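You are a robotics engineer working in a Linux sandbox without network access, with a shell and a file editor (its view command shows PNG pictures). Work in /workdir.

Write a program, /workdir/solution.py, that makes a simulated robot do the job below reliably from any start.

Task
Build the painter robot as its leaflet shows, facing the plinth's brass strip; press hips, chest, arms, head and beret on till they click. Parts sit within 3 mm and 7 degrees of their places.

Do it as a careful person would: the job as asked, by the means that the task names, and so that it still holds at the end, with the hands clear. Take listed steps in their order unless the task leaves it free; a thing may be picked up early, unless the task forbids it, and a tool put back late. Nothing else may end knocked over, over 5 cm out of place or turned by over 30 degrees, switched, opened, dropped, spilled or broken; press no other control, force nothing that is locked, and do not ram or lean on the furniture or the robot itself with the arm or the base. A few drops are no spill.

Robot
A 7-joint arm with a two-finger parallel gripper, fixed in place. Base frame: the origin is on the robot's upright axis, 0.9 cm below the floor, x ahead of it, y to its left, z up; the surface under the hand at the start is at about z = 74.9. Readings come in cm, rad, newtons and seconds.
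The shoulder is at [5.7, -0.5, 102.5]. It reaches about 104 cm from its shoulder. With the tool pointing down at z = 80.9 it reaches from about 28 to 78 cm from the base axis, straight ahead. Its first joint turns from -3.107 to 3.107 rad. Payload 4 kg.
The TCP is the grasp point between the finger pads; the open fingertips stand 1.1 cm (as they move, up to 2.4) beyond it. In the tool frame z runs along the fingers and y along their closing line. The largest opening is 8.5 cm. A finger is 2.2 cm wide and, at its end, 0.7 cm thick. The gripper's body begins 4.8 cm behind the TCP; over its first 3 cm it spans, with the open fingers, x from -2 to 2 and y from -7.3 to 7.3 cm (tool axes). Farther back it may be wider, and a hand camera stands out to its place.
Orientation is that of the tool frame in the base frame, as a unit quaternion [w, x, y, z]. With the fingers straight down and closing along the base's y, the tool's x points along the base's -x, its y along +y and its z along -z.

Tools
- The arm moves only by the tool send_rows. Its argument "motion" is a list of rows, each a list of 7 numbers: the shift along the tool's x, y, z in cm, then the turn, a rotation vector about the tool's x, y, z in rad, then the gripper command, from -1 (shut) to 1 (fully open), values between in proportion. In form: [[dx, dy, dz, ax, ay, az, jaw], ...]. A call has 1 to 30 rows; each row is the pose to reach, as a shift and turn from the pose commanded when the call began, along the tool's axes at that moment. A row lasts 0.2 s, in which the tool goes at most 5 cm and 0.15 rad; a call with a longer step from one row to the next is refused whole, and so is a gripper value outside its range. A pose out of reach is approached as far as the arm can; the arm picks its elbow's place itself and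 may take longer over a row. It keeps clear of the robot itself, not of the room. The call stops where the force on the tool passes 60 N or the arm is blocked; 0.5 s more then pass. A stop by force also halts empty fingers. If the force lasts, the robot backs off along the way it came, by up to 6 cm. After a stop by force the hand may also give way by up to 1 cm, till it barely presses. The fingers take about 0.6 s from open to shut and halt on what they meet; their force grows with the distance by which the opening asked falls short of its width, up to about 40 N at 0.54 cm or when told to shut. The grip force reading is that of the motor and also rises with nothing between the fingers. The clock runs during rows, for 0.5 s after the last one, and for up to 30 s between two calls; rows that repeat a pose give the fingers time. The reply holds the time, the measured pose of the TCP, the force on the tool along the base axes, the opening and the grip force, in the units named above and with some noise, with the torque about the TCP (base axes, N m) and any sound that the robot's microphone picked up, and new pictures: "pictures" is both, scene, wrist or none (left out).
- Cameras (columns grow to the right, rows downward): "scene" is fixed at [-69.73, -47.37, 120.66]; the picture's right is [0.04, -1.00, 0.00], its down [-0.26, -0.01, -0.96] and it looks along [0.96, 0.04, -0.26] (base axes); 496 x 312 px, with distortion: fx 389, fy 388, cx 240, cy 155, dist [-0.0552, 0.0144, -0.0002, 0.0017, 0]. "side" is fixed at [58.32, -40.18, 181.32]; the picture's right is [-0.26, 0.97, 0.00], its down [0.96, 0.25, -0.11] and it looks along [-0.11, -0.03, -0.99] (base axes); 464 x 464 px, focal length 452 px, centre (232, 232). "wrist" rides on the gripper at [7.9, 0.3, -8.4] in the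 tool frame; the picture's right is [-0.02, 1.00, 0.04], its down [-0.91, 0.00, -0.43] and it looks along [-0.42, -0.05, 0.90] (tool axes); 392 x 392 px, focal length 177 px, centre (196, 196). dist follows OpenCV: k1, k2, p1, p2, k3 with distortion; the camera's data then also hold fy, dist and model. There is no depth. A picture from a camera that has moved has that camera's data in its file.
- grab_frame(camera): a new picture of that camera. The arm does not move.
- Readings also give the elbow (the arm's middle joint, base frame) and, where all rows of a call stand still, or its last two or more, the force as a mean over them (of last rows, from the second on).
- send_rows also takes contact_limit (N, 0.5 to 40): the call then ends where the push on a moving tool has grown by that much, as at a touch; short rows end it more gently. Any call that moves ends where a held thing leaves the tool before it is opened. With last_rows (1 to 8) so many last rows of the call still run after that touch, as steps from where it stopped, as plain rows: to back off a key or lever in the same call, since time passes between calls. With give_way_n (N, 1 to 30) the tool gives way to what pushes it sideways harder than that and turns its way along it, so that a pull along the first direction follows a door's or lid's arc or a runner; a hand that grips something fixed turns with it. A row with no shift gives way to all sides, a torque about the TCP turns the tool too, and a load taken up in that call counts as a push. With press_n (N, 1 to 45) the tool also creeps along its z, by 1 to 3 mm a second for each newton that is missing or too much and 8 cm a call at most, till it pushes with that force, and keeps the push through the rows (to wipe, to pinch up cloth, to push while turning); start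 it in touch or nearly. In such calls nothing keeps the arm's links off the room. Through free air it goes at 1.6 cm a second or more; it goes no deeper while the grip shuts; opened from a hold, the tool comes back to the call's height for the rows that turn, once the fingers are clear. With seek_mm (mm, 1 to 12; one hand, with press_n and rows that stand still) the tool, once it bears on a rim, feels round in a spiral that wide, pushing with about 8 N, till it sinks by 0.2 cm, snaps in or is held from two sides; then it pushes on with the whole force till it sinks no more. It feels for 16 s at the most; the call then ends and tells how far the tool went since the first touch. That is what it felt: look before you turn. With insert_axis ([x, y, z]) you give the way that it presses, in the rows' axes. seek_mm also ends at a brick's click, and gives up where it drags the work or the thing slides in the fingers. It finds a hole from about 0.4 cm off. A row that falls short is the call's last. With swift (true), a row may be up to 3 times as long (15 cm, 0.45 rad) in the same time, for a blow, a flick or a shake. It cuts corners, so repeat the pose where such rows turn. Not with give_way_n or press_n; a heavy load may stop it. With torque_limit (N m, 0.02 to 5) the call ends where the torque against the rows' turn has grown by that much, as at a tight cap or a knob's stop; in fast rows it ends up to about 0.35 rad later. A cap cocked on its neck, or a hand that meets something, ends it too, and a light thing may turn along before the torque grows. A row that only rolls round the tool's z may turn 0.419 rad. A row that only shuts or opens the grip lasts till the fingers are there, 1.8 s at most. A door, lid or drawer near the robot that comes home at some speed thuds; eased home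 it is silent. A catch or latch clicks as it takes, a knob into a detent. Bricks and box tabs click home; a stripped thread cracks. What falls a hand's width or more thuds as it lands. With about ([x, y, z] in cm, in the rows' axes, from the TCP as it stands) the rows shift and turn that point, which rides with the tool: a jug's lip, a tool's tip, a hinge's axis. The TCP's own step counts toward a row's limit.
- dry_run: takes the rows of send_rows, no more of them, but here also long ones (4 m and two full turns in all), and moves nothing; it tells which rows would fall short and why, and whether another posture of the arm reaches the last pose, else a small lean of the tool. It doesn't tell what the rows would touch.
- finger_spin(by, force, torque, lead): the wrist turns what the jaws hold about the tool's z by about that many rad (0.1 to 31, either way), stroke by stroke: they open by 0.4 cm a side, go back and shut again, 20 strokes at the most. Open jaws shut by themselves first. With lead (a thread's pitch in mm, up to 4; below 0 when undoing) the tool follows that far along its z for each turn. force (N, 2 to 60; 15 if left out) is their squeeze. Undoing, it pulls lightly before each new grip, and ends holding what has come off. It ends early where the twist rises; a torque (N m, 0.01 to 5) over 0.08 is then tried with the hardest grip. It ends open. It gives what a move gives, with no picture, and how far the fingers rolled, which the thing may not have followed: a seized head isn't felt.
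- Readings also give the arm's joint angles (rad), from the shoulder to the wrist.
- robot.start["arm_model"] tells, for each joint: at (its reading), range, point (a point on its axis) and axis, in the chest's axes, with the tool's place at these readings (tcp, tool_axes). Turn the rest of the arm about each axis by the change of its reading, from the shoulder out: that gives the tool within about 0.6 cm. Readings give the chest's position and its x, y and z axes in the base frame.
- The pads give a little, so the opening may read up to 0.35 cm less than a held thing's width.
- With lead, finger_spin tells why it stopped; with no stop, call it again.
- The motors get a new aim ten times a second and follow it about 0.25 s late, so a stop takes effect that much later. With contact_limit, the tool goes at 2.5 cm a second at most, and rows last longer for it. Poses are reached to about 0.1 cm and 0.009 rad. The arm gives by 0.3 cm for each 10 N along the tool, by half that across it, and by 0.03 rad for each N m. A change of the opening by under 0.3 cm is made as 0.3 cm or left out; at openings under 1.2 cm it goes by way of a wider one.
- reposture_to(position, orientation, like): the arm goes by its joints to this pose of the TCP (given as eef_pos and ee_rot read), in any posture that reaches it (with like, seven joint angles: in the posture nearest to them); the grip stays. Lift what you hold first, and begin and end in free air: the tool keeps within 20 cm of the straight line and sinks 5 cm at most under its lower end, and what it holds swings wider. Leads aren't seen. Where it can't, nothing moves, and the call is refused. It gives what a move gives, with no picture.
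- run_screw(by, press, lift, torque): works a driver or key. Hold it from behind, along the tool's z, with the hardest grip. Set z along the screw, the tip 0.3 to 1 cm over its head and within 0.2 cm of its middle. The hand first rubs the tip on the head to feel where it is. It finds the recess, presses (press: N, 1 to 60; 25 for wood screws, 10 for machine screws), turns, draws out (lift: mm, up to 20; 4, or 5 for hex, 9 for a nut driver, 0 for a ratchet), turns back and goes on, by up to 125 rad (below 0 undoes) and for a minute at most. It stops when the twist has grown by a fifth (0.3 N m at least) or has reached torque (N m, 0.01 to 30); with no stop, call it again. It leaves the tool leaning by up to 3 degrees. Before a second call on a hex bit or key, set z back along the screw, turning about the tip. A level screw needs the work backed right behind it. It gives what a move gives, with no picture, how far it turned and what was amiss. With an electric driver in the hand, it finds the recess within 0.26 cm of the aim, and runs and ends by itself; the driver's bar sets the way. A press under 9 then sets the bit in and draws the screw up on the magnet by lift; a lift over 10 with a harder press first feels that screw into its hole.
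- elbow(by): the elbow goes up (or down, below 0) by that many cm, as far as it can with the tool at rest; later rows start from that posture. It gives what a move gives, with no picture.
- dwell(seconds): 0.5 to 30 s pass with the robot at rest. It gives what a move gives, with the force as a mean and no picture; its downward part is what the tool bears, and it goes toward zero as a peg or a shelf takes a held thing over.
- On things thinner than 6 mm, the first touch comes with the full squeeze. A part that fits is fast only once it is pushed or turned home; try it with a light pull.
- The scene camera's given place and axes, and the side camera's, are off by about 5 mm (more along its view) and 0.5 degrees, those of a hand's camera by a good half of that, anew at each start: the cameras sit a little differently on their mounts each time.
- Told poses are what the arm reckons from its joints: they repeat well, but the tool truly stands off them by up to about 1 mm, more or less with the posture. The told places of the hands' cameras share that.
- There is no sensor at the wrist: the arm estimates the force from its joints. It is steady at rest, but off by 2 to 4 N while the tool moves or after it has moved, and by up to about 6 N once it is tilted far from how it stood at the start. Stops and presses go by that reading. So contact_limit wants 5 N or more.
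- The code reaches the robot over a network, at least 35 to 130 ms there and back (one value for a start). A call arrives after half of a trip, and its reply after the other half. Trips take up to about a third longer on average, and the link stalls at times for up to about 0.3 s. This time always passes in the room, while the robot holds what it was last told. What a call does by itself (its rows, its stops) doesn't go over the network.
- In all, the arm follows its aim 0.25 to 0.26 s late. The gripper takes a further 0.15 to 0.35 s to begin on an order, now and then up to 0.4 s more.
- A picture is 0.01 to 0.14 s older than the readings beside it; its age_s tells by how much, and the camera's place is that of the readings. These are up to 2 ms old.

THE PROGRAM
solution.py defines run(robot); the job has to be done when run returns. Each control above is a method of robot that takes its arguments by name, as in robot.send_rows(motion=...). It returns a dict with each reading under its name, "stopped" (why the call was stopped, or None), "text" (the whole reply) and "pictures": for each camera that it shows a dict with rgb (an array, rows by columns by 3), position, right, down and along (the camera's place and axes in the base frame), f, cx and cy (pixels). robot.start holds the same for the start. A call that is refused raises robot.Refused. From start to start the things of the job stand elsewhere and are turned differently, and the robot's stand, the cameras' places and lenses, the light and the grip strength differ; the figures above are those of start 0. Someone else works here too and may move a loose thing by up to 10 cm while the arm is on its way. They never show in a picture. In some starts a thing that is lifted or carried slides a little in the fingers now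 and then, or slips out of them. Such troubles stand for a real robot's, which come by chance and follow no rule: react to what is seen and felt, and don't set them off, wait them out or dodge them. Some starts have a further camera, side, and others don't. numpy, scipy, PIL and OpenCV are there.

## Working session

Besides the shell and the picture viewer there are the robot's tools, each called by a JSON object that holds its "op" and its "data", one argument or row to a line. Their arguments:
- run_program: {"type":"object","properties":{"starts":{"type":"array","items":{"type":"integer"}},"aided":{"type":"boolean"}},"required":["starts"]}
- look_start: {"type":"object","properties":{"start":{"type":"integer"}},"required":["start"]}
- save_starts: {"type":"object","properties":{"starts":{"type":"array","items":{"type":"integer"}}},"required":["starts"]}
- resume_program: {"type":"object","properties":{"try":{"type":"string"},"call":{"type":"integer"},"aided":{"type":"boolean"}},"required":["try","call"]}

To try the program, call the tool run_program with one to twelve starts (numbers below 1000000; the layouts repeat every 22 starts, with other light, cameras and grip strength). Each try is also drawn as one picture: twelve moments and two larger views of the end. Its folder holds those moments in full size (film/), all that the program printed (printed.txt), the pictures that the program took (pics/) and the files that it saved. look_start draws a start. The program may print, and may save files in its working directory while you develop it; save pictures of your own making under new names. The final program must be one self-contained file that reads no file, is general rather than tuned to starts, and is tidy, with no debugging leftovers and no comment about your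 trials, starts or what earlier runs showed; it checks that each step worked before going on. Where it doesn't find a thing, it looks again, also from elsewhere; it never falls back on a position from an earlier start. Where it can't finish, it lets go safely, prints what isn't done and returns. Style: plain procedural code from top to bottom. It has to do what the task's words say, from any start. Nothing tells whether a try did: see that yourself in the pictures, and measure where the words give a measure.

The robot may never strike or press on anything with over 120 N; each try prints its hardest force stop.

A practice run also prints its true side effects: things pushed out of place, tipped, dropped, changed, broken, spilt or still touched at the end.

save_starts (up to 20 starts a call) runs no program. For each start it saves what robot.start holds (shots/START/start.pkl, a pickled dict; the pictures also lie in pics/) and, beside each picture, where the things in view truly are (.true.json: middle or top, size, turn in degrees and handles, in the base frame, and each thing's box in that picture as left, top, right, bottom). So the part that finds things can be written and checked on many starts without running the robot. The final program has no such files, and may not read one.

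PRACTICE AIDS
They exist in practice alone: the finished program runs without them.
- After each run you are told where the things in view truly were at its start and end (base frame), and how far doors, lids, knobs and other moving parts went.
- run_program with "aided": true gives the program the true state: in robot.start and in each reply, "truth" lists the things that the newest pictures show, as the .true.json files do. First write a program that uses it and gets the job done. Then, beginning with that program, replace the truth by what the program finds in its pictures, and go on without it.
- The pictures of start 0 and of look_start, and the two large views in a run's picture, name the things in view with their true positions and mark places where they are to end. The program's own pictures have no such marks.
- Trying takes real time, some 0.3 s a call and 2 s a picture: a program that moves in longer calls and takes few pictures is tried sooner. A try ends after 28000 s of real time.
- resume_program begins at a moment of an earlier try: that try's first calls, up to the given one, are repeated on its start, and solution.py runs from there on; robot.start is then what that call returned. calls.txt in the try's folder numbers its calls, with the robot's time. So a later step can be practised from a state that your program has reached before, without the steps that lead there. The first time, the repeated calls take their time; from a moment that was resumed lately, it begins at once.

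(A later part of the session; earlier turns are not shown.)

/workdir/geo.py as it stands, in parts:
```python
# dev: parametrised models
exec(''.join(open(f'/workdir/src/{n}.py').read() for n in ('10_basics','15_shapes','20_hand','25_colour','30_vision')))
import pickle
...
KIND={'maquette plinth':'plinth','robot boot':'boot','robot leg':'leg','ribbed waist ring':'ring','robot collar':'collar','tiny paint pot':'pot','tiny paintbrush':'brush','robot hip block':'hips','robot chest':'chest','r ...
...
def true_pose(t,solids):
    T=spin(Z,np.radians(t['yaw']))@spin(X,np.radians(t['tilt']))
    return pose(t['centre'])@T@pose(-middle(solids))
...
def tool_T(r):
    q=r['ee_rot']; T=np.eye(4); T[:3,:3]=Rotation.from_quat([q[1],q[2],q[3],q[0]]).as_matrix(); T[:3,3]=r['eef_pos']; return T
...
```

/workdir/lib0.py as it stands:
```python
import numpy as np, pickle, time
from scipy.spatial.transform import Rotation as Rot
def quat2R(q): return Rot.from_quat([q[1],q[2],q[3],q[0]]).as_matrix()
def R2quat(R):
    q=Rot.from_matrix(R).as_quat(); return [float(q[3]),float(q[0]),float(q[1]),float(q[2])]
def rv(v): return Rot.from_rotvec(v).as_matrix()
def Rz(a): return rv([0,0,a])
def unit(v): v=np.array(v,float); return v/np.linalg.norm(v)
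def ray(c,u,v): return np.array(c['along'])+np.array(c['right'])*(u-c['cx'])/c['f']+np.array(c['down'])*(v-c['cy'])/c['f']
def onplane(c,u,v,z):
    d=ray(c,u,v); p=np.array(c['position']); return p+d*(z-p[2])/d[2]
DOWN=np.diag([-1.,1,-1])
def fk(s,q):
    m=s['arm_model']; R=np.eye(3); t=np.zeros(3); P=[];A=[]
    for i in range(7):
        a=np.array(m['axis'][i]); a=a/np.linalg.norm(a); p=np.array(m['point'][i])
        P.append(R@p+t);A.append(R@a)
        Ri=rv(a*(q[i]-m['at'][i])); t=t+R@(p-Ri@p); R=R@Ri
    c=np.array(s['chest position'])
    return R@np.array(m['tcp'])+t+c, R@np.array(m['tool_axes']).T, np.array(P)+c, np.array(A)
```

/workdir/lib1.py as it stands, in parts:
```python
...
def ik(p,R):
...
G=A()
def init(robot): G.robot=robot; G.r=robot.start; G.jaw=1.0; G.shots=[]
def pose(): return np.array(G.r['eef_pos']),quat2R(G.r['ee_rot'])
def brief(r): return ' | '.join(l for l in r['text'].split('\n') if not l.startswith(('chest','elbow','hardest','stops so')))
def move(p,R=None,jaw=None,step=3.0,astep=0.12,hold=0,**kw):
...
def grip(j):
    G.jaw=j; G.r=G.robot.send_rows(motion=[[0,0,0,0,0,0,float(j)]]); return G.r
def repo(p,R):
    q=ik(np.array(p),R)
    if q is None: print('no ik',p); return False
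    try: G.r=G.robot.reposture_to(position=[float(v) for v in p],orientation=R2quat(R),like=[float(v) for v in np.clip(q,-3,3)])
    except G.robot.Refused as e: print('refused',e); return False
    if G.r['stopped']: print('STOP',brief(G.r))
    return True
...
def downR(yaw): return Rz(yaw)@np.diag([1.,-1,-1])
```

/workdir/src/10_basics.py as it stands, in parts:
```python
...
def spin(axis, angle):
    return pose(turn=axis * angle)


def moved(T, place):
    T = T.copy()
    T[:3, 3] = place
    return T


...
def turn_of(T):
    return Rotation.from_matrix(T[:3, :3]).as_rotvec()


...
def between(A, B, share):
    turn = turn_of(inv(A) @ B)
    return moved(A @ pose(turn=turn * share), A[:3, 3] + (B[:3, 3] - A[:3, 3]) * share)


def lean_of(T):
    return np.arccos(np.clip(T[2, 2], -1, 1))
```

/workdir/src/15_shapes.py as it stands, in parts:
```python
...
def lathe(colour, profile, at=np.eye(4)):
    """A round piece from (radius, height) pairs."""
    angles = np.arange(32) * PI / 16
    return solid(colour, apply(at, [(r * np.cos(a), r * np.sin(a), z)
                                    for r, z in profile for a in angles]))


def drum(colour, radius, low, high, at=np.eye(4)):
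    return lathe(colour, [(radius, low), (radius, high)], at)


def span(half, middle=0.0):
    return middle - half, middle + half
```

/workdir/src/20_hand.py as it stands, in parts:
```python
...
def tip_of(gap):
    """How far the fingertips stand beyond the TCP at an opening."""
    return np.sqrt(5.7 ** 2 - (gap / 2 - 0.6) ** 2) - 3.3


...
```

```bash
cd /workdir && cat > src/17_parts.py <<'E'

# ---------------------------------------------------------------- the kit


def arm_solids(hand):
    return [box(BLUE, span(1.1), span(1.2), (0, 2.0), 0.3),
            box(BLUE, span(0.8), (-4.4, -0.6), (0, 1.6), 0.3),
            box(HOLE, span(0.44), span(0.44), (-0.005, 0))] + hand


def bore(radius, height):
    return [drum(HOLE, radius, -0.005, 0), drum(HOLE, radius, height, height + 0.005)]


IN_FIST, ON_PALM = pose((0, -5.4, 0)), pose((0, -5.8, 0))
SOLIDS = {
    'plinth': [box(BLACK, span(6), (-5.0, 4.5), (0.25, 2.25), 0.3),
               box(BRASS, span(4), (-4.75, -3.75), (2.25, 2.35))]
    + [box(BRASS, span(0.4, x), span(0.4), (2.1, 10.43), 0.08) for x in (-1.9, 1.9)],
    'boot': [box(RED, span(1.5), (-1.4, 1.5), (0, 2.4), 0.3),
             box(RED, span(1.5), (-3.4, -0.9), (0, 1.45), 0.4),
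             box(CREAM, span(1.5), (-3.4, -1.3), (0, 0.2)),
             box(HOLE, span(0.42), span(0.42), (-0.005, 0)),
             box(HOLE, span(0.42), span(0.42), (2.4, 2.405))],
    'leg': [lathe(BLUE, [(1.17, 0), (1.23, 0.1), (1.23, 1.7)]),
            lathe(BLUE, [(1.05, 1.7), (1.3, 2.3), (1.05, 2.9)]),
            lathe(BLUE, [(1.23, 2.9), (1.23, 4.5), (1.17, 4.6)])] + bore(0.62, 4.6),
    'hips': [box(TEAL, span(3.5), span(1.8), (0, 2.4), 0.3),
             box(TEAL, span(0.5), span(0.5), (2.0, 5.2), 0.08),
             box(ORANGE, span(0.9), (-1.82, -1.8), (0.65, 1.75))]
    + [box(HOLE, span(0.43, x), span(0.43), (-0.005, 0)) for x in (-1.9, 1.9)],
    'ring': [lathe(BLACK, [(1.6, 0), (1.7, 0.2), (1.7, 1.4), (1.6, 1.6)])],
    'chest': [box(TEAL, span(2.9), span(2.1), (0, 5.2), 0.38),
              box(TEAL, span(0.5), span(0.5), (5.0, 7.4), 0.08),
              box(TEAL, span(5.4), span(1.1), (2.0, 3.2), 0.2),
              box(HOLE, span(0.53), span(0.53), (-0.005, 0))]
    + [box(TEAL, span(0.4, x), span(0.4), (3.0, 4.28), 0.08) for x in (-4.3, 4.3)],
    'fist': arm_solids([drum(ORANGE, 1.2, 0, 1.75, IN_FIST),
                        drum(HOLE, 0.42, 1.75, 1.755, IN_FIST)]),
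    'palm': arm_solids([drum(CREAM, 1.4, 0, 0.77, ON_PALM), drum(CREAM, 0.35, 0.5, 1.4, ON_PALM)]),
    'collar': [lathe(ORANGE, [(1.73, 0), (1.8, 0.7), (1.55, 1.0)])] + bore(0.74, 1.0),
    'head': [box(CREAM, span(2.4), span(2.0), (0, 4.05), 0.38),
             drum(ORANGE, 0.8, -2.7, 2.7, pose((0, 0, 2.16), Y * PI / 2)),
             drum(CREAM, 0.45, 3.5, 4.8), box(BLACK, span(2.0), (-2.02, -2.0), (0.8, 3.45)),
             box(HOLE, span(0.53), span(0.53), (-0.005, 0))],
    'beret': [lathe(RED, [(2.4, 0), (2.5, 0.9), (1.5, 1.5), (0.3, 1.7)]), drum(RED, 0.2, 1.5, 2.2)],
    'pot': [drum(PURPLE, 1.1, 0, 2.4), drum(YELLOW, 0.9, 2.4, 2.405), drum(HOLE, 0.42, -0.005, 0)],
    'brush': [drum(ORANGE, 0.38, 0, 1.55), drum(ORANGE, 0.65, 1.55, 4.35),
              drum(STEEL, 0.65, 4.35, 5.45), lathe(YELLOW, [(0.6, 5.45), (0.7, 6.05), (0.05, 7.6)])],
    'stand': [drum(WOOD, 2.0, 0, 2.0), drum(HOLE, 0.42, 2.0, 2.005)]}
E
cat > exp1.py <<'E'
# aided physics experiments
import sys; sys.path.insert(0,'/workdir')
import lib1
from lib1 import G, init, move, grip, repo, snap, downR, ik
import geo
from geo import *
exec(open('/workdir/src/17_parts.py').read())
def txt(r): return ' | '.join(l for l in r['text'].split('\n') if not l.startswith(('chest','elbow','hardest','stops so','joint','ee_rot','time','gripper_force')))
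def Tt(): return tool_T(G.r)
def truth():
    out={}
    for cam in ('side','scene'):
        for t in G.robot.grab_frame(camera=cam)['truth']: out[(t['name'],tuple(t['centre']))]=t
    return list(out.values())
def find(kind,near=None,far=None):
    ts=[t for t in truth() if KIND.get(t['name'])==kind]
    if near is not None: ts.sort(key=lambda t:norm(np.array(t['centre'])-near))
    if far is not None: ts.sort(key=lambda t:-norm(np.array(t['centre'])-far))
    return true_pose(ts[0],SOLIDS[kind]),ts[0]
def mv(T,**k): return move(T[:3,3],T[:3,:3],**k)
def up(T,h): return pose((0,0,h))@T
def travel(T,z):
    a=Tt(); mv(moved(a,[a[0,3],a[1,3],max(z,a[2,3])]))
    repo([T[0,3],T[1,3],z],T[:3,:3]); mv(T); mv(T)
def rows(m,**k):
    G.r=G.robot.send_rows(motion=[[float(x) for x in r]+[G.jaw] for r in m],**k); return G.r
def show(t): return '%s yaw %s tilt %s'%(t['centre'],t['yaw'],t['tilt'])
def grasp(h,yaw):
    g=np.eye(4); g[:3,:3]=downR(yaw); g[2,3]=h; return g
def best(T,goal,h,yaws):
    def cost(y):
        qs=[ik(M[:3,3],M[:3,:3]) for M in (T@grasp(h,y),goal@grasp(h,y))]
        return max(abs(q[6]) if q is not None else 9 for q in qs)
    return grasp(h,min(yaws,key=cost))
E
cat > solution.py <<'E'
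import sys; sys.path.insert(0,'/workdir')
from exp1 import *
def run(robot):
    init(robot)
    P,t=find('plinth'); tz=t['foot_top_z'][0]; P[2,3]=tz; print('plinth',show(t))
    T,t=find('boot',far=P[:3,3]); goal=P@pose((-1.9,0,2.25))
    g=best(T,goal,2.9,(0,PI))
    travel(up(T@g,5),tz+25); mv(T@g,step=1.5); mv(T@g); grip(-1); print(txt(G.r))
    H=up(goal@g,8.2+0.4)
    travel(H,tz+25)
    print('want',H[:3,3].round(2),'at',Tt()[:3,3], turn_of(inv(H)@Tt()).round(4))
    B,t=find('boot',near=H[:3,3]); print(show(t),(inv(goal)@B)[:3,3].round(2))
    for d in [(0,0),(0.05,0),(0.1,0),(-0.05,0),(-0.1,0),(0,0.05),(0,0.1),(0,-0.05),(0,-0.1),(0.2,0),(-0.2,0),(0,0.2),(0,-0.2)]:
        A=pose(P[:3,:3]@np.r_[d,0])@H; mv(A); mv(A); e=(Tt()[:3,3]-H[:3,3])@P[:3,:3]
        r=rows([[0,0,0.15*k,0,0,0] for k in range(1,11)],contact_limit=6)
        print(d,e.round(2),'down',round(H[2,3]-Tt()[2,3],2),r['stopped'],r['force'])
        mv(A,step=0.5)
    print(txt(r)); print('plinth',show(find('plinth')[1]))
    for d in [(0.2,0.1),(-0.15,-0.2)]:
        A=pose(P[:3,:3]@np.r_[d,0])@H; mv(A); mv(A); t0=G.r['time']
        r=rows([[0]*6]*3,press_n=8,seek_mm=5); print(d,r['time']-t0,txt(r)); print(((Tt()[:3,3]-H[:3,3])@P[:3,:3]).round(2),'plinth',show(find('plinth')[1]),show(find('boot',near=H[:3,3])[1]))
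        a=Tt(); mv(moved(a,[a[0,3],a[1,3],H[2,3]]),step=0.5)
E
echo ok
```

```text
ok
```

{"op": "run_program", "data": {
  "starts": [20],
  "aided": true
}}

```text
start 20: the program ran to its end; ended at 102 s after 87 calls; force stops 0; side effects: mq boot0 is still touched; picture: runs/008_start20/film.png
truly, at the start (base frame, cm): maquette plinth middle [55.1, -22.3, 79.0], turned -27.0 degrees; robot boot middle [46.0, -6.3, 75.0], turned -99.0 degrees; robot leg middle [25.4, -24.3, 76.1], turned -120.0 degrees; robot boot middle [55.2, -12.2, 75.0], turned -55.0 degrees; robot leg middle [35.9, -24.1, 76.1], turned 5.0 degrees; ribbed waist ring middle [33.7, -20.1, 74.6], turned 65.0 degrees; robot collar middle [19.5, -31.9, 74.3], turned -162.0 degrees; tiny paint pot middle [40.2, -52.5, 75.0], turned 167.0 degrees; tiny paintbrush middle [59.2, 4.5, 77.6], turned -96.0 degrees; robot hip block middle [49.7, -40.4, 76.4], turned -52.0 degrees; robot chest middle [68.8, -15.7, 75.9], turned 112.0 degrees; robot arm with a fist middle [42.4, -43.5, 74.8], turned -104.0 degrees; robot arm with a flat hand middle [33.0, -31.1, 74.8], turned 132.0 degrees; robot head middle [64.9, -6.5, 76.2], turned -142.0 degrees; robot beret middle [45.2, -13.9, 74.9], turned 45.0 degrees; mini lamp middle [22.4, -60.0, 76.0], turned -148.0 degrees
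truly, at the end (base frame, cm): maquette plinth middle [54.9, -22.0, 79.0], turned -25.0 degrees; robot boot middle [52.9, -21.9, 85.2], turned -25.0 degrees; robot leg middle [25.4, -24.3, 76.1], turned -120.0 degrees; robot boot middle [55.2, -12.2, 75.0], turned -55.0 degrees; robot leg middle [35.9, -24.1, 76.1], turned 5.0 degrees; ribbed waist ring middle [33.7, -20.1, 74.6], turned 65.0 degrees; robot collar middle [19.5, -31.9, 74.3], turned -162.0 degrees; tiny paint pot middle [40.2, -52.5, 75.0], turned 167.0 degrees; tiny paintbrush middle [59.2, 4.5, 77.6], turned -96.0 degrees; robot hip block middle [49.7, -40.4, 76.4], turned -52.0 degrees; robot chest middle [68.8, -15.7, 75.9], turned 112.0 degrees; robot arm with a fist middle [42.4, -43.5, 74.8], turned -104.0 degrees; robot arm with a flat hand middle [33.0, -31.1, 74.8], turned 132.0 degrees; robot head middle [64.9, -6.5, 76.2], turned -142.0 degrees; robot beret middle [45.2, -13.9, 74.9], turned 45.0 degrees; leaflet middle [66.9, -47.9, 87.1], turned -134.0 degrees
he row's line, as far along as the tool got [-0.9, -0.6, -1.5]
(0, -0.05) [ 0.02 -0.09 -0.01] down 0.52 stopped in row 8: the force on the tool changed by as much as was asked; the commanded pose now lies on the row's line, as far along as the tool got [0.0, 1.1, -0.5]
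(0, -0.1) [ 0.02 -0.15  0.02] down 0.41 stopped in row 7: the force on the tool changed by as much as was asked; the commanded pose now lies on the row's line, as far along as the tool got [0.7, -3.7, -0.3]
(0.2, 0) [ 0.08 -0.11  0.05] down 0.52 stopped in row 7: the force on the tool changed by as much as was asked; the commanded pose now lies on the row's line, as far along as the tool got [0.2, -1.2, -0.7]
(-0.2, 0) [-0.11 -0.03  0.15] down -0.15 stopped in row 4: the force on the tool changed by as much as was asked; the commanded pose now lies on the row's line, as far along as the tool got [-1.5, 0.2, -0.1]
(0, 0.2) [-0.03 -0.02  0.13] down 0.56 stopped in row 4: the force on the tool changed by as much as was asked; the commanded pose now lies on the row's line, as far along as the tool got [0.2, -3.6, -1.5]
(0, -0.2) [-0.02 -0.13  0.  ] down 0.52 stopped in row 8: the force on the tool changed by as much as was asked; the commanded pose now lies on the row's line, as far along as the tool got [-1.8, -1.1, 0.0]
eef_pos: [53.46, -21.32, 87.03] | force: [-1.8, -1.1, 0.0] | ft_torque: [-0.15, -0.12, 0.11] | finger_gap: 2.96 | stopped in row 8: the force on the tool changed by as much as was asked; the commanded pose now lies on the row's line, as far along as the tool got
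plinth [55.0, -22.3, 79.0] yaw -27.0 tilt 0
(0.2, 0.1) 6.299999999999997 eef_pos: [53.52, -21.31, 87.01] | force: [-0.3, -1.3, 1.4] | mean force: [-2.46, -1.52, 8.05] | ft_torque: [0.15, -0.01, -0.05] | finger_gap: 2.96 | the tool went since the first touch: [-0.02, 0.01, -0.39] | stopped in row 3: it sank and bears again, or is held from two sides; the commanded pose is now the measured one
[ 0.04 -0.09 -0.54] plinth [55.0, -22.3, 79.0] yaw -27.0 tilt 0 [53.0, -22.1, 84.5] yaw -27.0 tilt 5
(-0.15, -0.2) 16.5 eef_pos: [53.49, -20.96, 86.09] | force: [0.6, -0.2, -2.5] | mean force: [2.83, 2.6, 6.16] | ft_torque: [0.01, -0.1, -0.07] | finger_gap: 2.96 | the tool went since the first touch: [0.02, 0.32, -0.95] | stopped in row 3: it sank and bears again, or is held from two sides; the commanded pose is now the measured one
[-0.14  0.21 -1.46] plinth [54.9, -22.0, 79.0] yaw -25.0 tilt 0 [52.9, -21.9, 83.7] yaw -25.0 tilt 2
```

```bash
cd /workdir && cut -c1-100 runs/008_start20/printed.txt | head -20; head -c 3000 runs/008_start20/calls.txt; ls runs/008_start20 runs/008_start20/film
```

```text
plinth [55.1, -22.3, 79.0] yaw -27.0 tilt 0
eef_pos: [47.37, -6.57, 77.66] | force: [2.4, -2.4, 15.1] | mean force: [0.67, -1.68, 9.73] | ft_tor
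want [ 53.52 -21.21  87.55] at [ 53.49 -21.34  87.62] [-0.0009 -0.0039  0.0071]
[53.0, -22.1, 85.2] yaw -27.0 tilt 6 [-0.06  0.05  8.06]
(0, 0) [ 0.03 -0.12  0.07] down -0.05 stopped in row 4: the force on the tool changed by as much as 
(0.05, 0) [ 0.07 -0.12  0.09] down -0.1 stopped in row 5: the force on the tool changed by as much a
(0.1, 0) [ 0.08 -0.14  0.07] down -0.08 stopped in row 4: the force on the tool changed by as much a
(-0.05, 0) [ 0.04 -0.14  0.08] down 0.45 stopped in row 5: the force on the tool changed by as much 
(-0.1, 0) [ 0.   -0.14  0.01] down 0.48 stopped in row 7: the force on the tool changed by as much a
(0, 0.05) [ 0.   -0.09  0.03] down 0.48 stopped in row 7: the force on the tool changed by as much a
(0, 0.1) [0.   0.13 0.08] down 0.45 stopped in row 7: the force on the tool changed by as much as wa
(0, -0.05) [ 0.02 -0.09 -0.01] down 0.52 stopped in row 8: the force on the tool changed by as much 
(0, -0.1) [ 0.02 -0.15  0.02] down 0.41 stopped in row 7: the force on the tool changed by as much a
(0.2, 0) [ 0.08 -0.11  0.05] down 0.52 stopped in row 7: the force on the tool changed by as much as
(-0.2, 0) [-0.11 -0.03  0.15] down -0.15 stopped in row 4: the force on the tool changed by as much 
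(0, 0.2) [-0.03 -0.02  0.13] down 0.56 stopped in row 4: the force on the tool changed by as much as
(0, -0.2) [-0.02 -0.13  0.  ] down 0.52 stopped in row 8: the force on the tool changed by as much a
eef_pos: [53.46, -21.32, 87.03] | force: [-1.8, -1.1, 0.0] | ft_torque: [-0.15, -0.12, 0.11] | finge
plinth [55.0, -22.3, 79.0] yaw -27.0 tilt 0
(0.2, 0.1) 6.299999999999997 eef_pos: [53.52, -21.31, 87.01] | force: [-0.3, -1.3, 1.4] | mean force
1 0.1 s grab_frame
2 0.1 s grab_frame
3 0.2 s grab_frame
4 0.2 s grab_frame
5 1.0 s send_rows
6 3.3 s reposture_to
7 5.0 s send_rows
8 5.8 s send_rows
9 7.1 s send_rows
10 7.9 s send_rows
11 9.3 s send_rows
12 11.6 s send_rows
13 16.7 s reposture_to
14 18.2 s send_rows
15 19.0 s send_rows
16 19.1 s grab_frame
17 19.1 s grab_frame
18 19.9 s send_rows
19 20.6 s send_rows
20 22.0 s send_rows
21 22.8 s send_rows
22 23.5 s send_rows
23 24.3 s send_rows
24 25.8 s send_rows
25 26.5 s send_rows
26 27.3 s send_rows
27 28.1 s send_rows
28 29.4 s send_rows
29 30.1 s send_rows
30 30.9 s send_rows
31 31.6 s send_rows
32 33.1 s send_rows
33 33.9 s send_rows
34 34.6 s send_rows
35 35.4 s send_rows
36 37.5 s send_rows
37 38.4 s send_rows
38 39.2 s send_rows
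39 40.0 s send_rows
40 42.0 s send_rows
41 42.9 s send_rows
42 43.7 s send_rows
43 44.5 s send_rows
44 46.4 s send_rows
45 47.2 s send_rows
46 48.0 s send_rows
47 48.7 s send_rows
48 50.9 s send_rows
49 51.8 s send_rows
50 52.6 s send_rows
51 53.4 s send_rows
52 55.3 s send_rows
53 56.1 s send_rows
54 57.0 s send_rows
55 57.8 s send_rows
56 59.7 s send_rows
57 60.7 s send_rows
58 61.5 s send_rows
59 62.2 s send_rows
60 63.6 s send_rows
61 64.3 s send_rows
62 65.1 s send_rows
63 65.8 s send_rows
64 67.2 s send_rows
65 68.2 s send_rows
66 68.9 s send_rows
67 69.7 s send_rows
68 71.8 s send_rows
69 72.8 s send_rows
70 72.8 s grab_frame
71 72.9 s grab_frame
72 73.7 s send_rows
73 74.4 s send_rows
74 80.7 s send_rows
75 80.7 s grab_frame
76 80.8 s grab_frame
77 80.8 s grab_frame
78 80.9 s grab_frame
79 82.0 s send_rows
80 82.9 s send_rows
81 83.7 s send_rows
82 100.2 s send_rows
83 100.2 s grab_frame
84 100.3 s grab_frame
85 100.4 s grab_frame
86 100.5 s grab_frame
87 101.6 s send_rows
runs/008_start20:
calls.txt
film
film.png
pics
printed.txt
solution.py

runs/008_start20/film:
00_0s.png
01_0s.png
02_12s.png
03_19s.png
04_29s.png
05_40s.png
06_57s.png
07_68s.png
08_81s.png
09_81s.png
10_100s.png
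11_102s.png
```

```bash
cd /workdir && cat > solution.py <<'E'
import sys; sys.path.insert(0,'/workdir')
from exp1 import *
def run(robot):
    init(robot)
    H=pose((53.5,-21.2,95)); H[:3,:3]=downR(-0.45)
    repo(H[:3,3],H[:3,:3]); C=H.copy()
    def err(tag):
        E=inv(C)@Tt(); print(tag,'t%.1f'%G.r['time'],E[:3,3].round(2),(turn_of(E)*1000).round(0),G.r['force'])
    def dw(s=0.5): G.r=robot.dwell(seconds=s)
    def step(d,n=1,hold=0):
        nonlocal C
        d=np.array(d,float); rows([d*k/n for k in range(1,n+1)]+[d]*hold); C=C@pose(d[:3],d[3:])
    err('repo'); dw(); err('dw'); dw(2); err('dw2')
    step([0,0,5,0,0,0],2); err('z5'); dw(); err('dw'); dw(); err('dw');dw(2); err('dw2')
    for ax in (0,1,2):
        for s in (0.05,0.05,0.05,0.05,-0.05,-0.05,-0.05,-0.05):
            d=np.zeros(6); d[ax]=s; step(d); err('ax%d %+.2f'%(ax,s))
        dw(2); err('dw2')
    for ax in (0,1):
        for s in (2,-2):
            d=np.zeros(6); d[ax]=s; step(d,2); err('ax%d %+.2f'%(ax,s)); dw(); err('dw'); dw(2); err('dw2')
    print(G.r['text'])
E
echo ok
```

```text
ok
```

{"op": "run_program", "data": {
  "starts": [20],
  "aided": true
}}

```text
start 20: the program ran to its end; ended at 60 s after 46 calls; force stops 0; side effects: none; picture: runs/009_start20/film.png
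truly, at the start (base frame, cm): maquette plinth middle [55.1, -22.3, 79.0], turned -27.0 degrees; robot boot middle [46.0, -6.3, 75.0], turned -99.0 degrees; robot leg middle [25.4, -24.3, 76.1], turned -120.0 degrees; robot boot middle [55.2, -12.2, 75.0], turned -55.0 degrees; robot leg middle [35.9, -24.1, 76.1], turned 5.0 degrees; ribbed waist ring middle [33.7, -20.1, 74.6], turned 65.0 degrees; robot collar middle [19.5, -31.9, 74.3], turned -162.0 degrees; tiny paint pot middle [40.2, -52.5, 75.0], turned 167.0 degrees; tiny paintbrush middle [59.2, 4.5, 77.6], turned -96.0 degrees; robot hip block middle [49.7, -40.4, 76.4], turned -52.0 degrees; robot chest middle [68.8, -15.7, 75.9], turned 112.0 degrees; robot arm with a fist middle [42.4, -43.5, 74.8], turned -104.0 degrees; robot arm with a flat hand middle [33.0, -31.1, 74.8], turned 132.0 degrees; robot head middle [64.9, -6.5, 76.2], turned -142.0 degrees; robot beret middle [45.2, -13.9, 74.9], turned 45.0 degrees; mini lamp middle [22.4, -60.0, 76.0], turned -148.0 degrees
truly, at the end (base frame, cm): maquette plinth middle [55.1, -22.3, 79.0], turned -27.0 degrees; robot boot middle [46.0, -6.3, 75.0], turned -99.0 degrees; robot leg middle [25.4, -24.3, 76.1], turned -120.0 degrees; robot boot middle [55.2, -12.2, 75.0], turned -55.0 degrees; robot leg middle [35.9, -24.1, 76.1], turned 5.0 degrees; ribbed waist ring middle [33.7, -20.1, 74.6], turned 65.0 degrees; robot collar middle [19.5, -31.9, 74.3], turned -162.0 degrees; tiny paint pot middle [40.2, -52.5, 75.0], turned 167.0 degrees; tiny paintbrush middle [59.2, 4.5, 77.6], turned -96.0 degrees; robot hip block middle [49.7, -40.4, 76.4], turned -52.0 degrees; robot chest middle [68.8, -15.7, 75.9], turned 112.0 degrees; robot arm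 with a fist middle [42.4, -43.5, 74.8], turned -104.0 degrees; robot arm with a flat hand middle [33.0, -31.1, 74.8], turned 132.0 degrees; robot head middle [64.9, -6.5, 76.2], turned -142.0 degrees; robot beret middle [45.2, -13.9, 74.9], turned 45.0 degrees; leaflet middle [66.9, -47.9, 87.1], turned -134.0 degrees
 0.5, -1.2]
ax0 -0.05 t21.9 [0.   0.01 0.03] [-4.  1. -0.] [0.1, 0.7, -1.3]
dw2 t24.4 [0.   0.01 0.04] [-4.  1. -0.] [0.0, 0.6, -1.2]
ax1 +0.05 t25.2 [ 0.   -0.05  0.04] [-4.  1. -0.] [0.1, 0.7, -1.2]
ax1 +0.05 t25.9 [-0.05  0.03  0.02] [-4.  1. -0.] [-0.1, 1.1, -1.0]
ax1 +0.05 t26.7 [-0.04 -0.03  0.01] [-4.  1. -0.] [-0.2, 1.2, -0.8]
ax1 +0.05 t27.6 [0.01 0.01 0.04] [-4.  1. -0.] [-0.6, 1.6, -0.8]
ax1 -0.05 t28.4 [0.01 0.06 0.05] [-4.  1. -0.] [-0.6, 1.4, -1.0]
ax1 -0.05 t29.1 [-0.05  0.    0.05] [-4.  1. -0.] [-0.5, 0.5, -0.7]
ax1 -0.05 t29.9 [ 0.06 -0.01  0.03] [-4.  1. -0.] [0.1, 0.3, -1.0]
ax1 -0.05 t30.7 [-0.01 -0.05  0.05] [-4.  1. -0.] [0.5, 0.2, -0.6]
dw2 t33.2 [-0.   -0.03  0.04] [-4.  1. -0.] [0.7, 0.4, -0.7]
ax2 +0.05 t34.0 [-0.   -0.03 -0.01] [-4.  1. -0.] [0.7, 0.3, -0.8]
ax2 +0.05 t34.8 [-0.01 -0.04  0.02] [-4.  1. -0.] [-0.1, 0.0, -0.4]
ax2 +0.05 t35.5 [ 0.   -0.04 -0.04] [-4.  1. -0.] [0.0, -0.1, -0.5]
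ax2 +0.05 t36.3 [ 0.02 -0.03  0.04] [-4.  1. -0.] [0.5, -0.8, -1.0]
ax2 -0.05 t37.0 [-0.01 -0.04 -0.02] [-4.  1. -0.] [0.6, -0.2, -1.1]
ax2 -0.05 t37.8 [-0.01 -0.04  0.03] [-4.  1. -0.] [0.9, -0.3, -1.1]
ax2 -0.05 t38.6 [-0.04 -0.05 -0.03] [-4.  1. -0.] [1.7, -0.3, -1.1]
ax2 -0.05 t39.4 [-0.04 -0.05  0.03] [-4.  1. -0.] [1.8, -0.2, -1.1]
dw2 t41.9 [-0.04 -0.05  0.03] [-4.  1. -0.] [1.8, -0.3, -1.2]
ax0 +2.00 t42.9 [ 0.04 -0.03 -0.05] [-2. -2. -0.] [0.3, 0.4, -1.8]
dw t43.9 [ 0.01 -0.04 -0.05] [-4.  1. -0.] [0.4, 0.5, -1.9]
dw2 t46.5 [ 0.01 -0.04 -0.04] [-4.  1. -0.] [0.2, 0.5, -1.7]
ax0 -2.00 t47.4 [-0.03 -0.04  0.01] [-4.  1. -0.] [1.2, -0.1, -0.5]
dw t48.5 [ 0.   -0.04  0.03] [-4.  1. -0.] [1.2, -0.3, -0.9]
dw2 t51.0 [-0.   -0.03  0.02] [-4.  1. -0.] [1.2, -0.3, -0.7]
ax1 +2.00 t52.0 [-0.   -0.02  0.02] [-2.  0. -0.] [0.8, 0.1, -1.5]
dw t53.1 [-0.   -0.01  0.03] [-4.  1. -0.] [1.0, 0.2, -1.5]
dw2 t55.6 [-0.   -0.01  0.03] [-4.  1. -0.] [1.1, 0.1, -1.5]
ax1 -2.00 t56.6 [-0.08 -0.03  0.04] [-2. -2. -0.] [-1.0, -0.1, -1.2]
dw t57.6 [-0.06 -0.01  0.  ] [-4.  1. -0.] [-0.5, -0.2, -0.8]
dw2 t60.2 [-0.06 -0.01  0.  ] [-4.  1. -0.] [-0.4, -0.2, -0.9]
time: 60.2
eef_pos: [53.45, -21.16, 90.0]
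ee_rot: [0.002, 0.975, -0.223, 0.0]
force: [-0.4, -0.2, -0.9]
mean force: [-0.49, -0.18, -0.82]
ft_torque: [0.18, -0.18, 0.04]
finger_gap: 8.53
gripper_force: 0.0
joint angles: [-0.414, 0.627, 0.012, 1.463, -0.005, 1.052, -0.024]
elbow: [28.4, -10.41, 136.59]
chest position: [0.01, -0.01, 102.48]
chest axes: [[1.0, 0.0, 0.0], [0.0, 1.0, 0.0], [0.0, 0.0, 1.0]]
```

```bash
cd /workdir && head -24 runs/009_start20/printed.txt
```

```text
repo t6.5 [-0.   -0.01 -0.02] [-4.  1. -0.] [-1.3, 0.2, -0.3]
dw t7.6 [-0.    0.01 -0.03] [-4.  1. -0.] [-1.3, 0.1, -0.3]
dw2 t10.1 [-0.    0.01 -0.03] [-4.  1. -0.] [-1.4, 0.1, -0.5]
z5 t11.1 [-0.02 -0.01  0.07] [-2. -2. -0.] [1.0, 0.8, -0.9]
dw t12.2 [-0.02 -0.01  0.02] [-4.  1. -0.] [1.0, 0.9, -1.0]
dw t13.2 [-0.02 -0.01  0.03] [-4.  1. -0.] [1.1, 0.7, -1.1]
dw2 t15.8 [-0.02 -0.01  0.03] [-4.  1. -0.] [1.1, 0.7, -1.0]
ax0 +0.05 t16.5 [-0.07 -0.01  0.03] [-4.  1. -0.] [1.2, 0.5, -1.0]
ax0 +0.05 t17.3 [-0.02 -0.06  0.02] [-4.  1. -0.] [0.7, 0.6, -1.5]
ax0 +0.05 t18.1 [-0.01  0.06  0.01] [-4.  1. -0.] [0.6, 0.2, -1.2]
ax0 +0.05 t18.8 [ 0.04 -0.05  0.  ] [-4.  1. -0.] [0.4, 0.5, -0.5]
ax0 -0.05 t19.6 [-0.02  0.04  0.07] [-4.  1. -0.] [-0.2, 0.0, -1.2]
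ax0 -0.05 t20.3 [0.05 0.03 0.05] [-4.  1. -0.] [-0.3, 0.3, -1.2]
ax0 -0.05 t21.1 [-0.06 -0.    0.04] [-4.  1. -0.] [0.0, 0.5, -1.2]
ax0 -0.05 t21.9 [0.   0.01 0.03] [-4.  1. -0.] [0.1, 0.7, -1.3]
dw2 t24.4 [0.   0.01 0.04] [-4.  1. -0.] [0.0, 0.6, -1.2]
ax1 +0.05 t25.2 [ 0.   -0.05  0.04] [-4.  1. -0.] [0.1, 0.7, -1.2]
ax1 +0.05 t25.9 [-0.05  0.03  0.02] [-4.  1. -0.] [-0.1, 1.1, -1.0]
ax1 +0.05 t26.7 [-0.04 -0.03  0.01] [-4.  1. -0.] [-0.2, 1.2, -0.8]
ax1 +0.05 t27.6 [0.01 0.01 0.04] [-4.  1. -0.] [-0.6, 1.6, -0.8]
ax1 -0.05 t28.4 [0.01 0.06 0.05] [-4.  1. -0.] [-0.6, 1.4, -1.0]
ax1 -0.05 t29.1 [-0.05  0.    0.05] [-4.  1. -0.] [-0.5, 0.5, -0.7]
ax1 -0.05 t29.9 [ 0.06 -0.01  0.03] [-4.  1. -0.] [0.1, 0.3, -1.0]
ax1 -0.05 t30.7 [-0.01 -0.05  0.05] [-4.  1. -0.] [0.5, 0.2, -0.6]
```

```bash
cd /workdir && cat > src/40_arm.py <<'E'

# ---------------------------------------------------------------- moving the arm

UPPER_ARM, FOREARM, WRIST = 42.07, 31.43, 30.95
DOWN = np.diag([1.0, -1.0, -1.0, 1.0])


class Trouble(Exception):
    """A step did not go as it should."""


def raised(T, height):
    return pose(Z * height) @ T


def backed(T, distance):
    return T @ pose(-Z * distance)


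def bearing(bot, place):
    return np.arctan2(place[1] - bot.shoulder[1], place[0] - bot.shoulder[0])


def posture(bot, T):
    """Joint angles that reach a tool pose with the elbow up, or None."""
    wrist = T[:3, 3] - WRIST * T[:3, 2] - bot.shoulder
    bend = (wrist @ wrist - UPPER_ARM ** 2 - FOREARM ** 2) / (2 * UPPER_ARM * FOREARM)
    if not -0.76 < bend < 0.94 or norm(wrist[:2]) < 14:
        return None
    q1, q4 = np.arctan2(wrist[1], wrist[0]), np.arccos(bend)
    q2 = (np.arctan2(norm(wrist[:2]), wrist[2])
          - np.arctan2(FOREARM * np.sin(q4), UPPER_ARM + FOREARM * bend))
    M = (spin(Z, q1) @ spin(Y, q2 + q4))[:3, :3].T @ T[:3, :3]
    q5, q6, q7 = -np.arctan2(M[1, 2], M[0, 2]), lean_of(M), np.arctan2(M[2, 1], M[2, 0])
    q7 = np.arctan2(M[2, 1], M[2, 0])
    if abs(q1) > 2.9 or abs(q5) > 1.5 or not 0.25 < q6 < 1.95 or abs(q7) > 2.9:
        return None
    return np.array([q1, q2, 0, q4, q5, q6, q7])


def take_in(bot, reply):
    w, x, y, z = reply['ee_rot']
    bot.T = pose(reply['eef_pos'], Rotation.from_quat([x, y, z, w]).as_rotvec())
    bot.joints, bot.gap = np.array(reply['joint angles']), reply['finger_gap']
    bot.force = np.array(reply.get('mean force') or reply['force'])
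    bot.stopped, bot.text = reply.get('stopped') or '', reply['text']


def follow(bot, poses, **options):
    """Sends the tool through poses and keeps track of the pose that is commanded."""
    for first in range(0, len(poses), 30):
        part = poses[first:first + 30]
        steps = [inv(bot.aim) @ T for T in part]
        rows = [[*map(float, S[:3, 3]), *map(float, turn_of(S)), bot.jaw] for S in steps]
        take_in(bot, bot.robot.send_rows(motion=rows, **options))
        if "row's line" in bot.text:
            line = [between(A, B, share) for A, B in zip([bot.aim] + part, part)
                    for share in np.linspace(0, 1, 21)]
            bot.aim = min(line, key=lambda T: apart(T, bot.T))
        else:
            bot.aim = bot.T if 'measured one' in bot.text or 'press_n' in options else part[-1]
        if bot.stopped:
            break


def apart(A, B):
    return norm(A[:3, 3] - B[:3, 3]) + 10 * norm(turn_of(inv(A) @ B))


def line_to(A, B, step=4.0, turn=0.13):
    count = int(max(norm(B[:3, 3] - A[:3, 3]) / step, norm(turn_of(inv(A) @ B)) / turn)) + 1
    return [between(A, B, (k + 1) / count) for k in range(count)]


def set_jaw(bot, gap):
    bot.jaw = float(np.clip(gap / 4.25 - 1, -1, 1))
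    follow(bot, [bot.aim])


def swing_to(bot, T):
    x, y, z, w = Rotation.from_matrix(T[:3, :3]).as_quat()
    take_in(bot, bot.robot.reposture_to(position=T[:3, 3].tolist(), orientation=[w, x, y, z],
                                        like=posture(bot, T).tolist()))
    bot.aim = bot.T if bot.stopped else T
E
cat > exp1.py <<'E'
# aided physics experiments
import sys; sys.path.insert(0,'/workdir')
from geo import *
exec(open('/workdir/src/17_parts.py').read())
exec(open('/workdir/src/40_arm.py').read())
bot=Record()
def init(robot):
    bot.robot=robot; take_in(bot,robot.start); bot.aim=bot.T; bot.jaw=1.0 if bot.gap>8.3 else -1.0; bot.shoulder=np.array([6,0,102.47])
def txt(): return ' | '.join(l for l in bot.text.split('\n') if not l.startswith(('chest','elbow','hardest','stops so','joint','ee_rot','eef_pos','ft_torque','gripper_force')))
def truth():
    out={}
    for cam in ('side','scene','wrist'):
        for t in bot.robot.grab_frame(camera=cam)['truth']: out[(t['name'],tuple(t['centre']))]=t
    return list(out.values())
def find(kind,near=None,far=None):
    ts=[t for t in truth() if KIND.get(t['name'])==kind]
    if near is not None: ts.sort(key=lambda t:norm(np.array(t['centre'])-near))
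    if far is not None: ts.sort(key=lambda t:-norm(np.array(t['centre'])-far))
    return true_pose(ts[0],SOLIDS[kind]),ts[0]
def mv(T,step=3,**k): follow(bot,line_to(bot.aim,T,step),**k)
def travel(T,z):
    a=bot.aim; mv(moved(a,[a[0,3],a[1,3],max(z,a[2,3])]))
    swing_to(bot,moved(T,[T[0,3],T[1,3],z])); mv(T)
def show(t): return '%s yaw %s tilt %s'%(t['centre'],t['yaw'],t['tilt'])
def grasp(c,tipz,w,yaw): return pose((c[0],c[1],tipz+tip_of(w)))@spin(Z,yaw)@DOWN
def best(T,goal,gs):
    def cost(g):
        qs=[posture(bot,M) for M in (T@g,raised(goal@g,6))]
        return max(abs(q[6]) if q is not None else 9 for q in qs)
    return min(gs,key=cost)
def pick(T,g,w,z):
    travel(raised(T@g,6),z); set_jaw(bot,w+1.5); mv(T@g,1.5); set_jaw(bot,0)
E
cat > solution.py <<'E'
import sys; sys.path.insert(0,'/workdir')
from exp1 import *
def run(robot):
    init(robot)
    P,t=find('plinth'); tz=t['foot_top_z'][0]; P[2,3]=tz; print('plinth',show(t))
    T,t=find('boot',far=P[:3,3]); goal=P@pose((-1.9,0,2.25))
    g=best(T,goal,[grasp((0,-0.95),0.3,4.9,y) for y in (0,PI)])
    pick(T,g,4.9,tz+25); print(txt())
    H=raised(goal@g,8.2+0.4)
    travel(H,tz+25)
    B,t=find('boot',near=H[:3,3]); print(show(t),(inv(goal)@B)[:3,3].round(2))
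    for d in [(0,0),(0,0),(0.07,0),(0.14,0),(-0.07,0),(-0.14,0),(0,0.07),(0,0.14),(0,-0.07),(0,-0.14)]:
        A=pose(P[:3,:3]@np.r_[d,0])@H; mv(A)
        mv(raised(A,-1.5),0.15,contact_limit=6)
        print(d,((bot.T[:3,3]-H[:3,3])@P[:3,:3]).round(2),bot.stopped[:18],bot.force)
        mv(A,step=0.5)
    print('plinth',show(find('plinth')[1]))
    for d in [(0.15,0.1),(-0.15,-0.1),(0,0.2)]:
        A=pose(P[:3,:3]@np.r_[d,0])@H; mv(A); print(bot.text[:12])
        follow(bot,[A]*3,press_n=8,seek_mm=4); print(d,txt()); print(((bot.T[:3,3]-H[:3,3])@P[:3,:3]).round(2),'plinth',show(find('plinth')[1]),show(find('boot',near=H[:3,3])[1]))
        a=bot.aim; mv(moved(a,[a[0,3],a[1,3],H[2,3]]),step=0.5)
E
python - <<'E'
import sys; sys.path.insert(0,'/workdir')
from exp1 import *
import lib1
bot.shoulder=np.array([6,0,102.47])
for i in range(5):
    T=pose((50,-20,85))@spin(Z,np.random.uniform(-2,2))@pose(turn=np.random.randn(3)*0.3)@DOWN
    print(posture(bot,T),lib1.ik(T[:3,3],T[:3,:3]))
E
```

```text
[-0.4796128   0.80370934  0.          1.33879769 -0.08649344  1.27780666
 -0.32303436] [-0.4796128   0.80370934  0.          1.33879769 -0.08649344  1.27780666
 -0.32303436]
[-0.31497885  0.65745295  0.          1.61705607  0.21837602  0.93250861
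  1.10437868] [-0.31497885  0.65745295  0.          1.61705607  0.21837602  0.93250861
  1.10437868]
[-0.03788268  0.60912876  0.          2.04180482  1.24094304  0.67593176
  0.87621297] [-0.03788268  0.60912876  0.          2.04180482  1.24094304  0.67593176
  0.87621297]
None [-0.72946851  0.5422506   0.          2.16107031 -1.5297123   0.4849008
  2.68929067]
[-0.25858903  0.88378213  0.          1.24359039  0.26747123  1.417133
 -1.78823467] [-0.25858903  0.88378213  0.          1.24359039  0.26747123  1.417133
 -1.78823467]
```

{"op": "run_program", "data": {
  "starts": [20],
  "aided": true
}}

```text
start 20: the program ran to its end; ended at 103 s after 78 calls; force stops 0; side effects: mq boot0 is still touched; picture: runs/010_start20/film.png
truly, at the start (base frame, cm): maquette plinth middle [55.1, -22.3, 79.0], turned -27.0 degrees; robot boot middle [46.0, -6.3, 75.0], turned -99.0 degrees; robot leg middle [25.4, -24.3, 76.1], turned -120.0 degrees; robot boot middle [55.2, -12.2, 75.0], turned -55.0 degrees; robot leg middle [35.9, -24.1, 76.1], turned 5.0 degrees; ribbed waist ring middle [33.7, -20.1, 74.6], turned 65.0 degrees; robot collar middle [19.5, -31.9, 74.3], turned -162.0 degrees; tiny paint pot middle [40.2, -52.5, 75.0], turned 167.0 degrees; tiny paintbrush middle [59.2, 4.5, 77.6], turned -96.0 degrees; robot hip block middle [49.7, -40.4, 76.4], turned -52.0 degrees; robot chest middle [68.8, -15.7, 75.9], turned 112.0 degrees; robot arm with a fist middle [42.4, -43.5, 74.8], turned -104.0 degrees; robot arm with a flat hand middle [33.0, -31.1, 74.8], turned 132.0 degrees; robot head middle [64.9, -6.5, 76.2], turned -142.0 degrees; robot beret middle [45.2, -13.9, 74.9], turned 45.0 degrees; mini lamp middle [22.4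, -60.0, 76.0], turned -148.0 degrees
truly, at the end (base frame, cm): maquette plinth middle [54.9, -22.3, 79.0], turned -26.0 degrees; robot boot middle [52.9, -22.1, 85.8], turned -27.0 degrees; robot leg middle [25.4, -24.3, 76.1], turned -120.0 degrees; robot boot middle [55.2, -12.2, 75.0], turned -55.0 degrees; robot leg middle [35.9, -24.1, 76.1], turned 5.0 degrees; ribbed waist ring middle [33.7, -20.1, 74.6], turned 65.0 degrees; robot collar middle [19.5, -31.9, 74.3], turned -162.0 degrees; tiny paint pot middle [40.2, -52.5, 75.0], turned 167.0 degrees; tiny paintbrush middle [59.2, 4.5, 77.6], turned -96.0 degrees; robot hip block middle [49.7, -40.4, 76.4], turned -52.0 degrees; robot chest middle [68.8, -15.7, 75.9], turned 112.0 degrees; robot arm with a fist middle [42.4, -43.5, 74.8], turned -104.0 degrees; robot arm with a flat hand middle [33.0, -31.1, 74.8], turned 132.0 degrees; robot head middle [64.9, -6.5, 76.2], turned -142.0 degrees; robot beret middle [45.2, -13.9, 74.9], turned 45.0 degrees; leaflet middle [66.9, -47.9, 87.1], turned -134.0 degrees
plinth [55.1, -22.3, 79.0] yaw -27.0 tilt 0
time: 9.7 | force: [-1.4, -0.2, -1.1] | mean force: [-1.24, -0.06, -0.88] | finger_gap: 4.91
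[53.1, -22.1, 85.8] yaw -27.0 tilt 0 [ 0.03 -0.03  8.55]
(0, 0) [-0.01 -0.04 -0.66] stopped in row 9:  [ 0.9 -0.1 -0.2]
(0, 0) [-0.   -0.01 -0.62] stopped in row 8:  [-1.9  0.4 -0.6]
(0.07, 0) [ 0.03  0.01 -0.59] stopped in row 8:  [-1.4  0.6 -0.2]
(0.14, 0) [ 0.03 -0.02 -0.58] stopped in row 8:  [-1.4 -2.1 -0.5]
(-0.07, 0) [-0.06 -0.03 -1.48]  [-1.  -1.1 -1.1]
(-0.14, 0) [-0.07 -0.04 -1.42]  [ 1.1 -1.5  0.5]
(0, 0.07) [ 0.02  0.   -0.58] stopped in row 9:  [-1.2  0.2 -2. ]
(0, 0.14) [ 0.04  0.03 -0.56] stopped in row 7:  [-0.9  0.2 -0.3]
(0, -0.07) [-0.03 -0.06 -1.54]  [-0.5 -0.3  0.5]
(0, -0.14) [-0.   -0.1  -0.62] stopped in row 9:  [0.7 0.8 0.4]
plinth [55.1, -22.3, 79.0] yaw -27.0 tilt 0
time: 62.6
e
(0.15, 0.1) time: 70.5 | force: [-1.6, 0.5, 2.0] | mean force: [-1.06, 0.22, 1.6] | finger_gap: 4.87 | the tool went since the first touch: [-0.19, -0.05, -7.1] | stopped in row 3: it sank and bears again, or is held from two sides; the commanded pose is now the measured one
[-0.04 -0.05 -7.62] plinth [55.1, -22.3, 79.0] yaw -27.0 tilt 0 [53.0, -22.1, 78.2] yaw -27.0 tilt 0
time: 75.4
e
(-0.15, -0.1) time: 85.9 | force: [-2.0, 0.5, 0.7] | mean force: [-0.72, 0.45, 3.56] | finger_gap: 4.87 | the tool went since the first touch: [-0.16, 0.03, 0.0] | stopped in row 3: it sank and bears again, or is held from two sides; the commanded pose is now the measured one
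[-0.2  -0.12 -7.61] plinth [54.9, -22.3, 79.0] yaw -26.0 tilt 0 [52.9, -22.1, 78.2] yaw -27.0 tilt 0
time: 90.8
e
(0, 0.2) time: 99.2 | force: [0.8, -0.7, 1.1] | mean force: [0.39, 1.14, 2.36] | finger_gap: 4.87 | the tool went since the first touch: [-0.46, -0.15, -7.23] | stopped in row 3: it sank and bears again, or is held from two sides; the commanded pose is now the measured one
[-0.2  -0.1  -7.62] plinth [54.9, -22.3, 79.0] yaw -26.0 tilt 0 [52.9, -22.1, 78.2] yaw -27.0 tilt 0
```

```bash
cd /workdir && cat > solution.py <<'E'
import sys; sys.path.insert(0,'/workdir')
from exp1 import *
def tg(c,depth,w,yaw,tilt): return pose(c)@spin(Z,yaw)@DOWN@spin(Y,tilt)@pose((0,0,depth-tip_of(w)))
def run(robot):
    init(robot)
    P,t=find('plinth'); tz=t['foot_top_z'][0]
    Y2=(0,PI); X2=(PI/2,-PI/2); ALL=np.arange(8)*PI/4
    steps=[('boot',(-1.9,0,2.25),8.2,(0,-0.95),0.3,4.9,Y2,8),('boot',(1.9,0,2.25),8.2,(0,-0.95),0.3,4.9,Y2,8),
      ('leg',(-1.9,0,4.65),5.8,(0,0),2.3,2.45,Y2,8),('leg',(1.9,0,4.65),5.8,(0,0),2.3,2.45,Y2,8),
      ('hips',(0,0,9.25),1.2,(0,0),0.4,3.6,Y2,45),('ring',(0,0,11.65),2.8,(0,0),0.3,3.35,ALL,8),
      ('chest',(0,0,13.25),1.2,(0,0),2.7,4.2,Y2,45),('fist',(-4.3,0,16.45),1.1,(0,0),0.4,2.2,X2,45)]
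    for kind,at,depth,c,tipz,w,yaws,force in steps[:7]:
        P,t=find('plinth'); P[2,3]=tz; goal=P@pose(at)
        T,t=find(kind,far=P[:3,3])
        if kind=='chest':
            g=tg((0,0,6.3),0.8,1.0,PI/2,-0.9); 
            for y,tl in ((PI/2,0.65),(PI/2,-0.65),(-PI/2,0.65),(-PI/2,-0.65)):
                g=tg((0,0,6.6),0.6,1.0,y,tl)
                if (T@g)[2,2]<0 and (T@g)[2,0]>0: break
            print(posture(bot,T@g))
            travel(backed(T@g,6),tz+25); set_jaw(bot,3); mv(T@g,1.5); set_jaw(bot,0); print(txt())
            spot=pose((38,-6,tz))@spin(Z,PI/2-0.2)
            travel(raised(spot@g,1.5),tz+25); print(show(find(kind)[1])); mv(raised(spot@g,-0.5),0.2,contact_limit=6); print(txt()); set_jaw(bot,3); mv(backed(bot.aim,5))
            T,t=find(kind); print(show(t))
        if kind in('leg','ring'): T=pose(T[:3,3])@spin(Z,np.radians(t['yaw']*0-27))
        g=best(T,goal,[grasp(c,tipz,w,y) for y in yaws])
        pick(T,g,w,tz+28)
        H=raised(goal@g,depth+0.4)
        travel(H,tz+28)
        B,t=find(kind,near=H[:3,3]); print(kind,show(t),(inv(goal)@B)[:3,3].round(2),bot.text[:11].strip())
        follow(bot,[H]*3,press_n=force,seek_mm=4); print(txt())
        if depth>7: mv(raised(bot.aim,-1.5),0.2,contact_limit=6)
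        print(((bot.T[:3,3]-H[:3,3])@P[:3,:3]).round(2),'plinth',show(find('plinth')[1]))
        set_jaw(bot,w+1.5); mv(raised(bot.aim,8))
        B,t=find(kind,near=goal[:3,3]); print('  ->',show(t),(inv(goal)@B)[:3,3].round(2))
E
```

```text
(no output)
```

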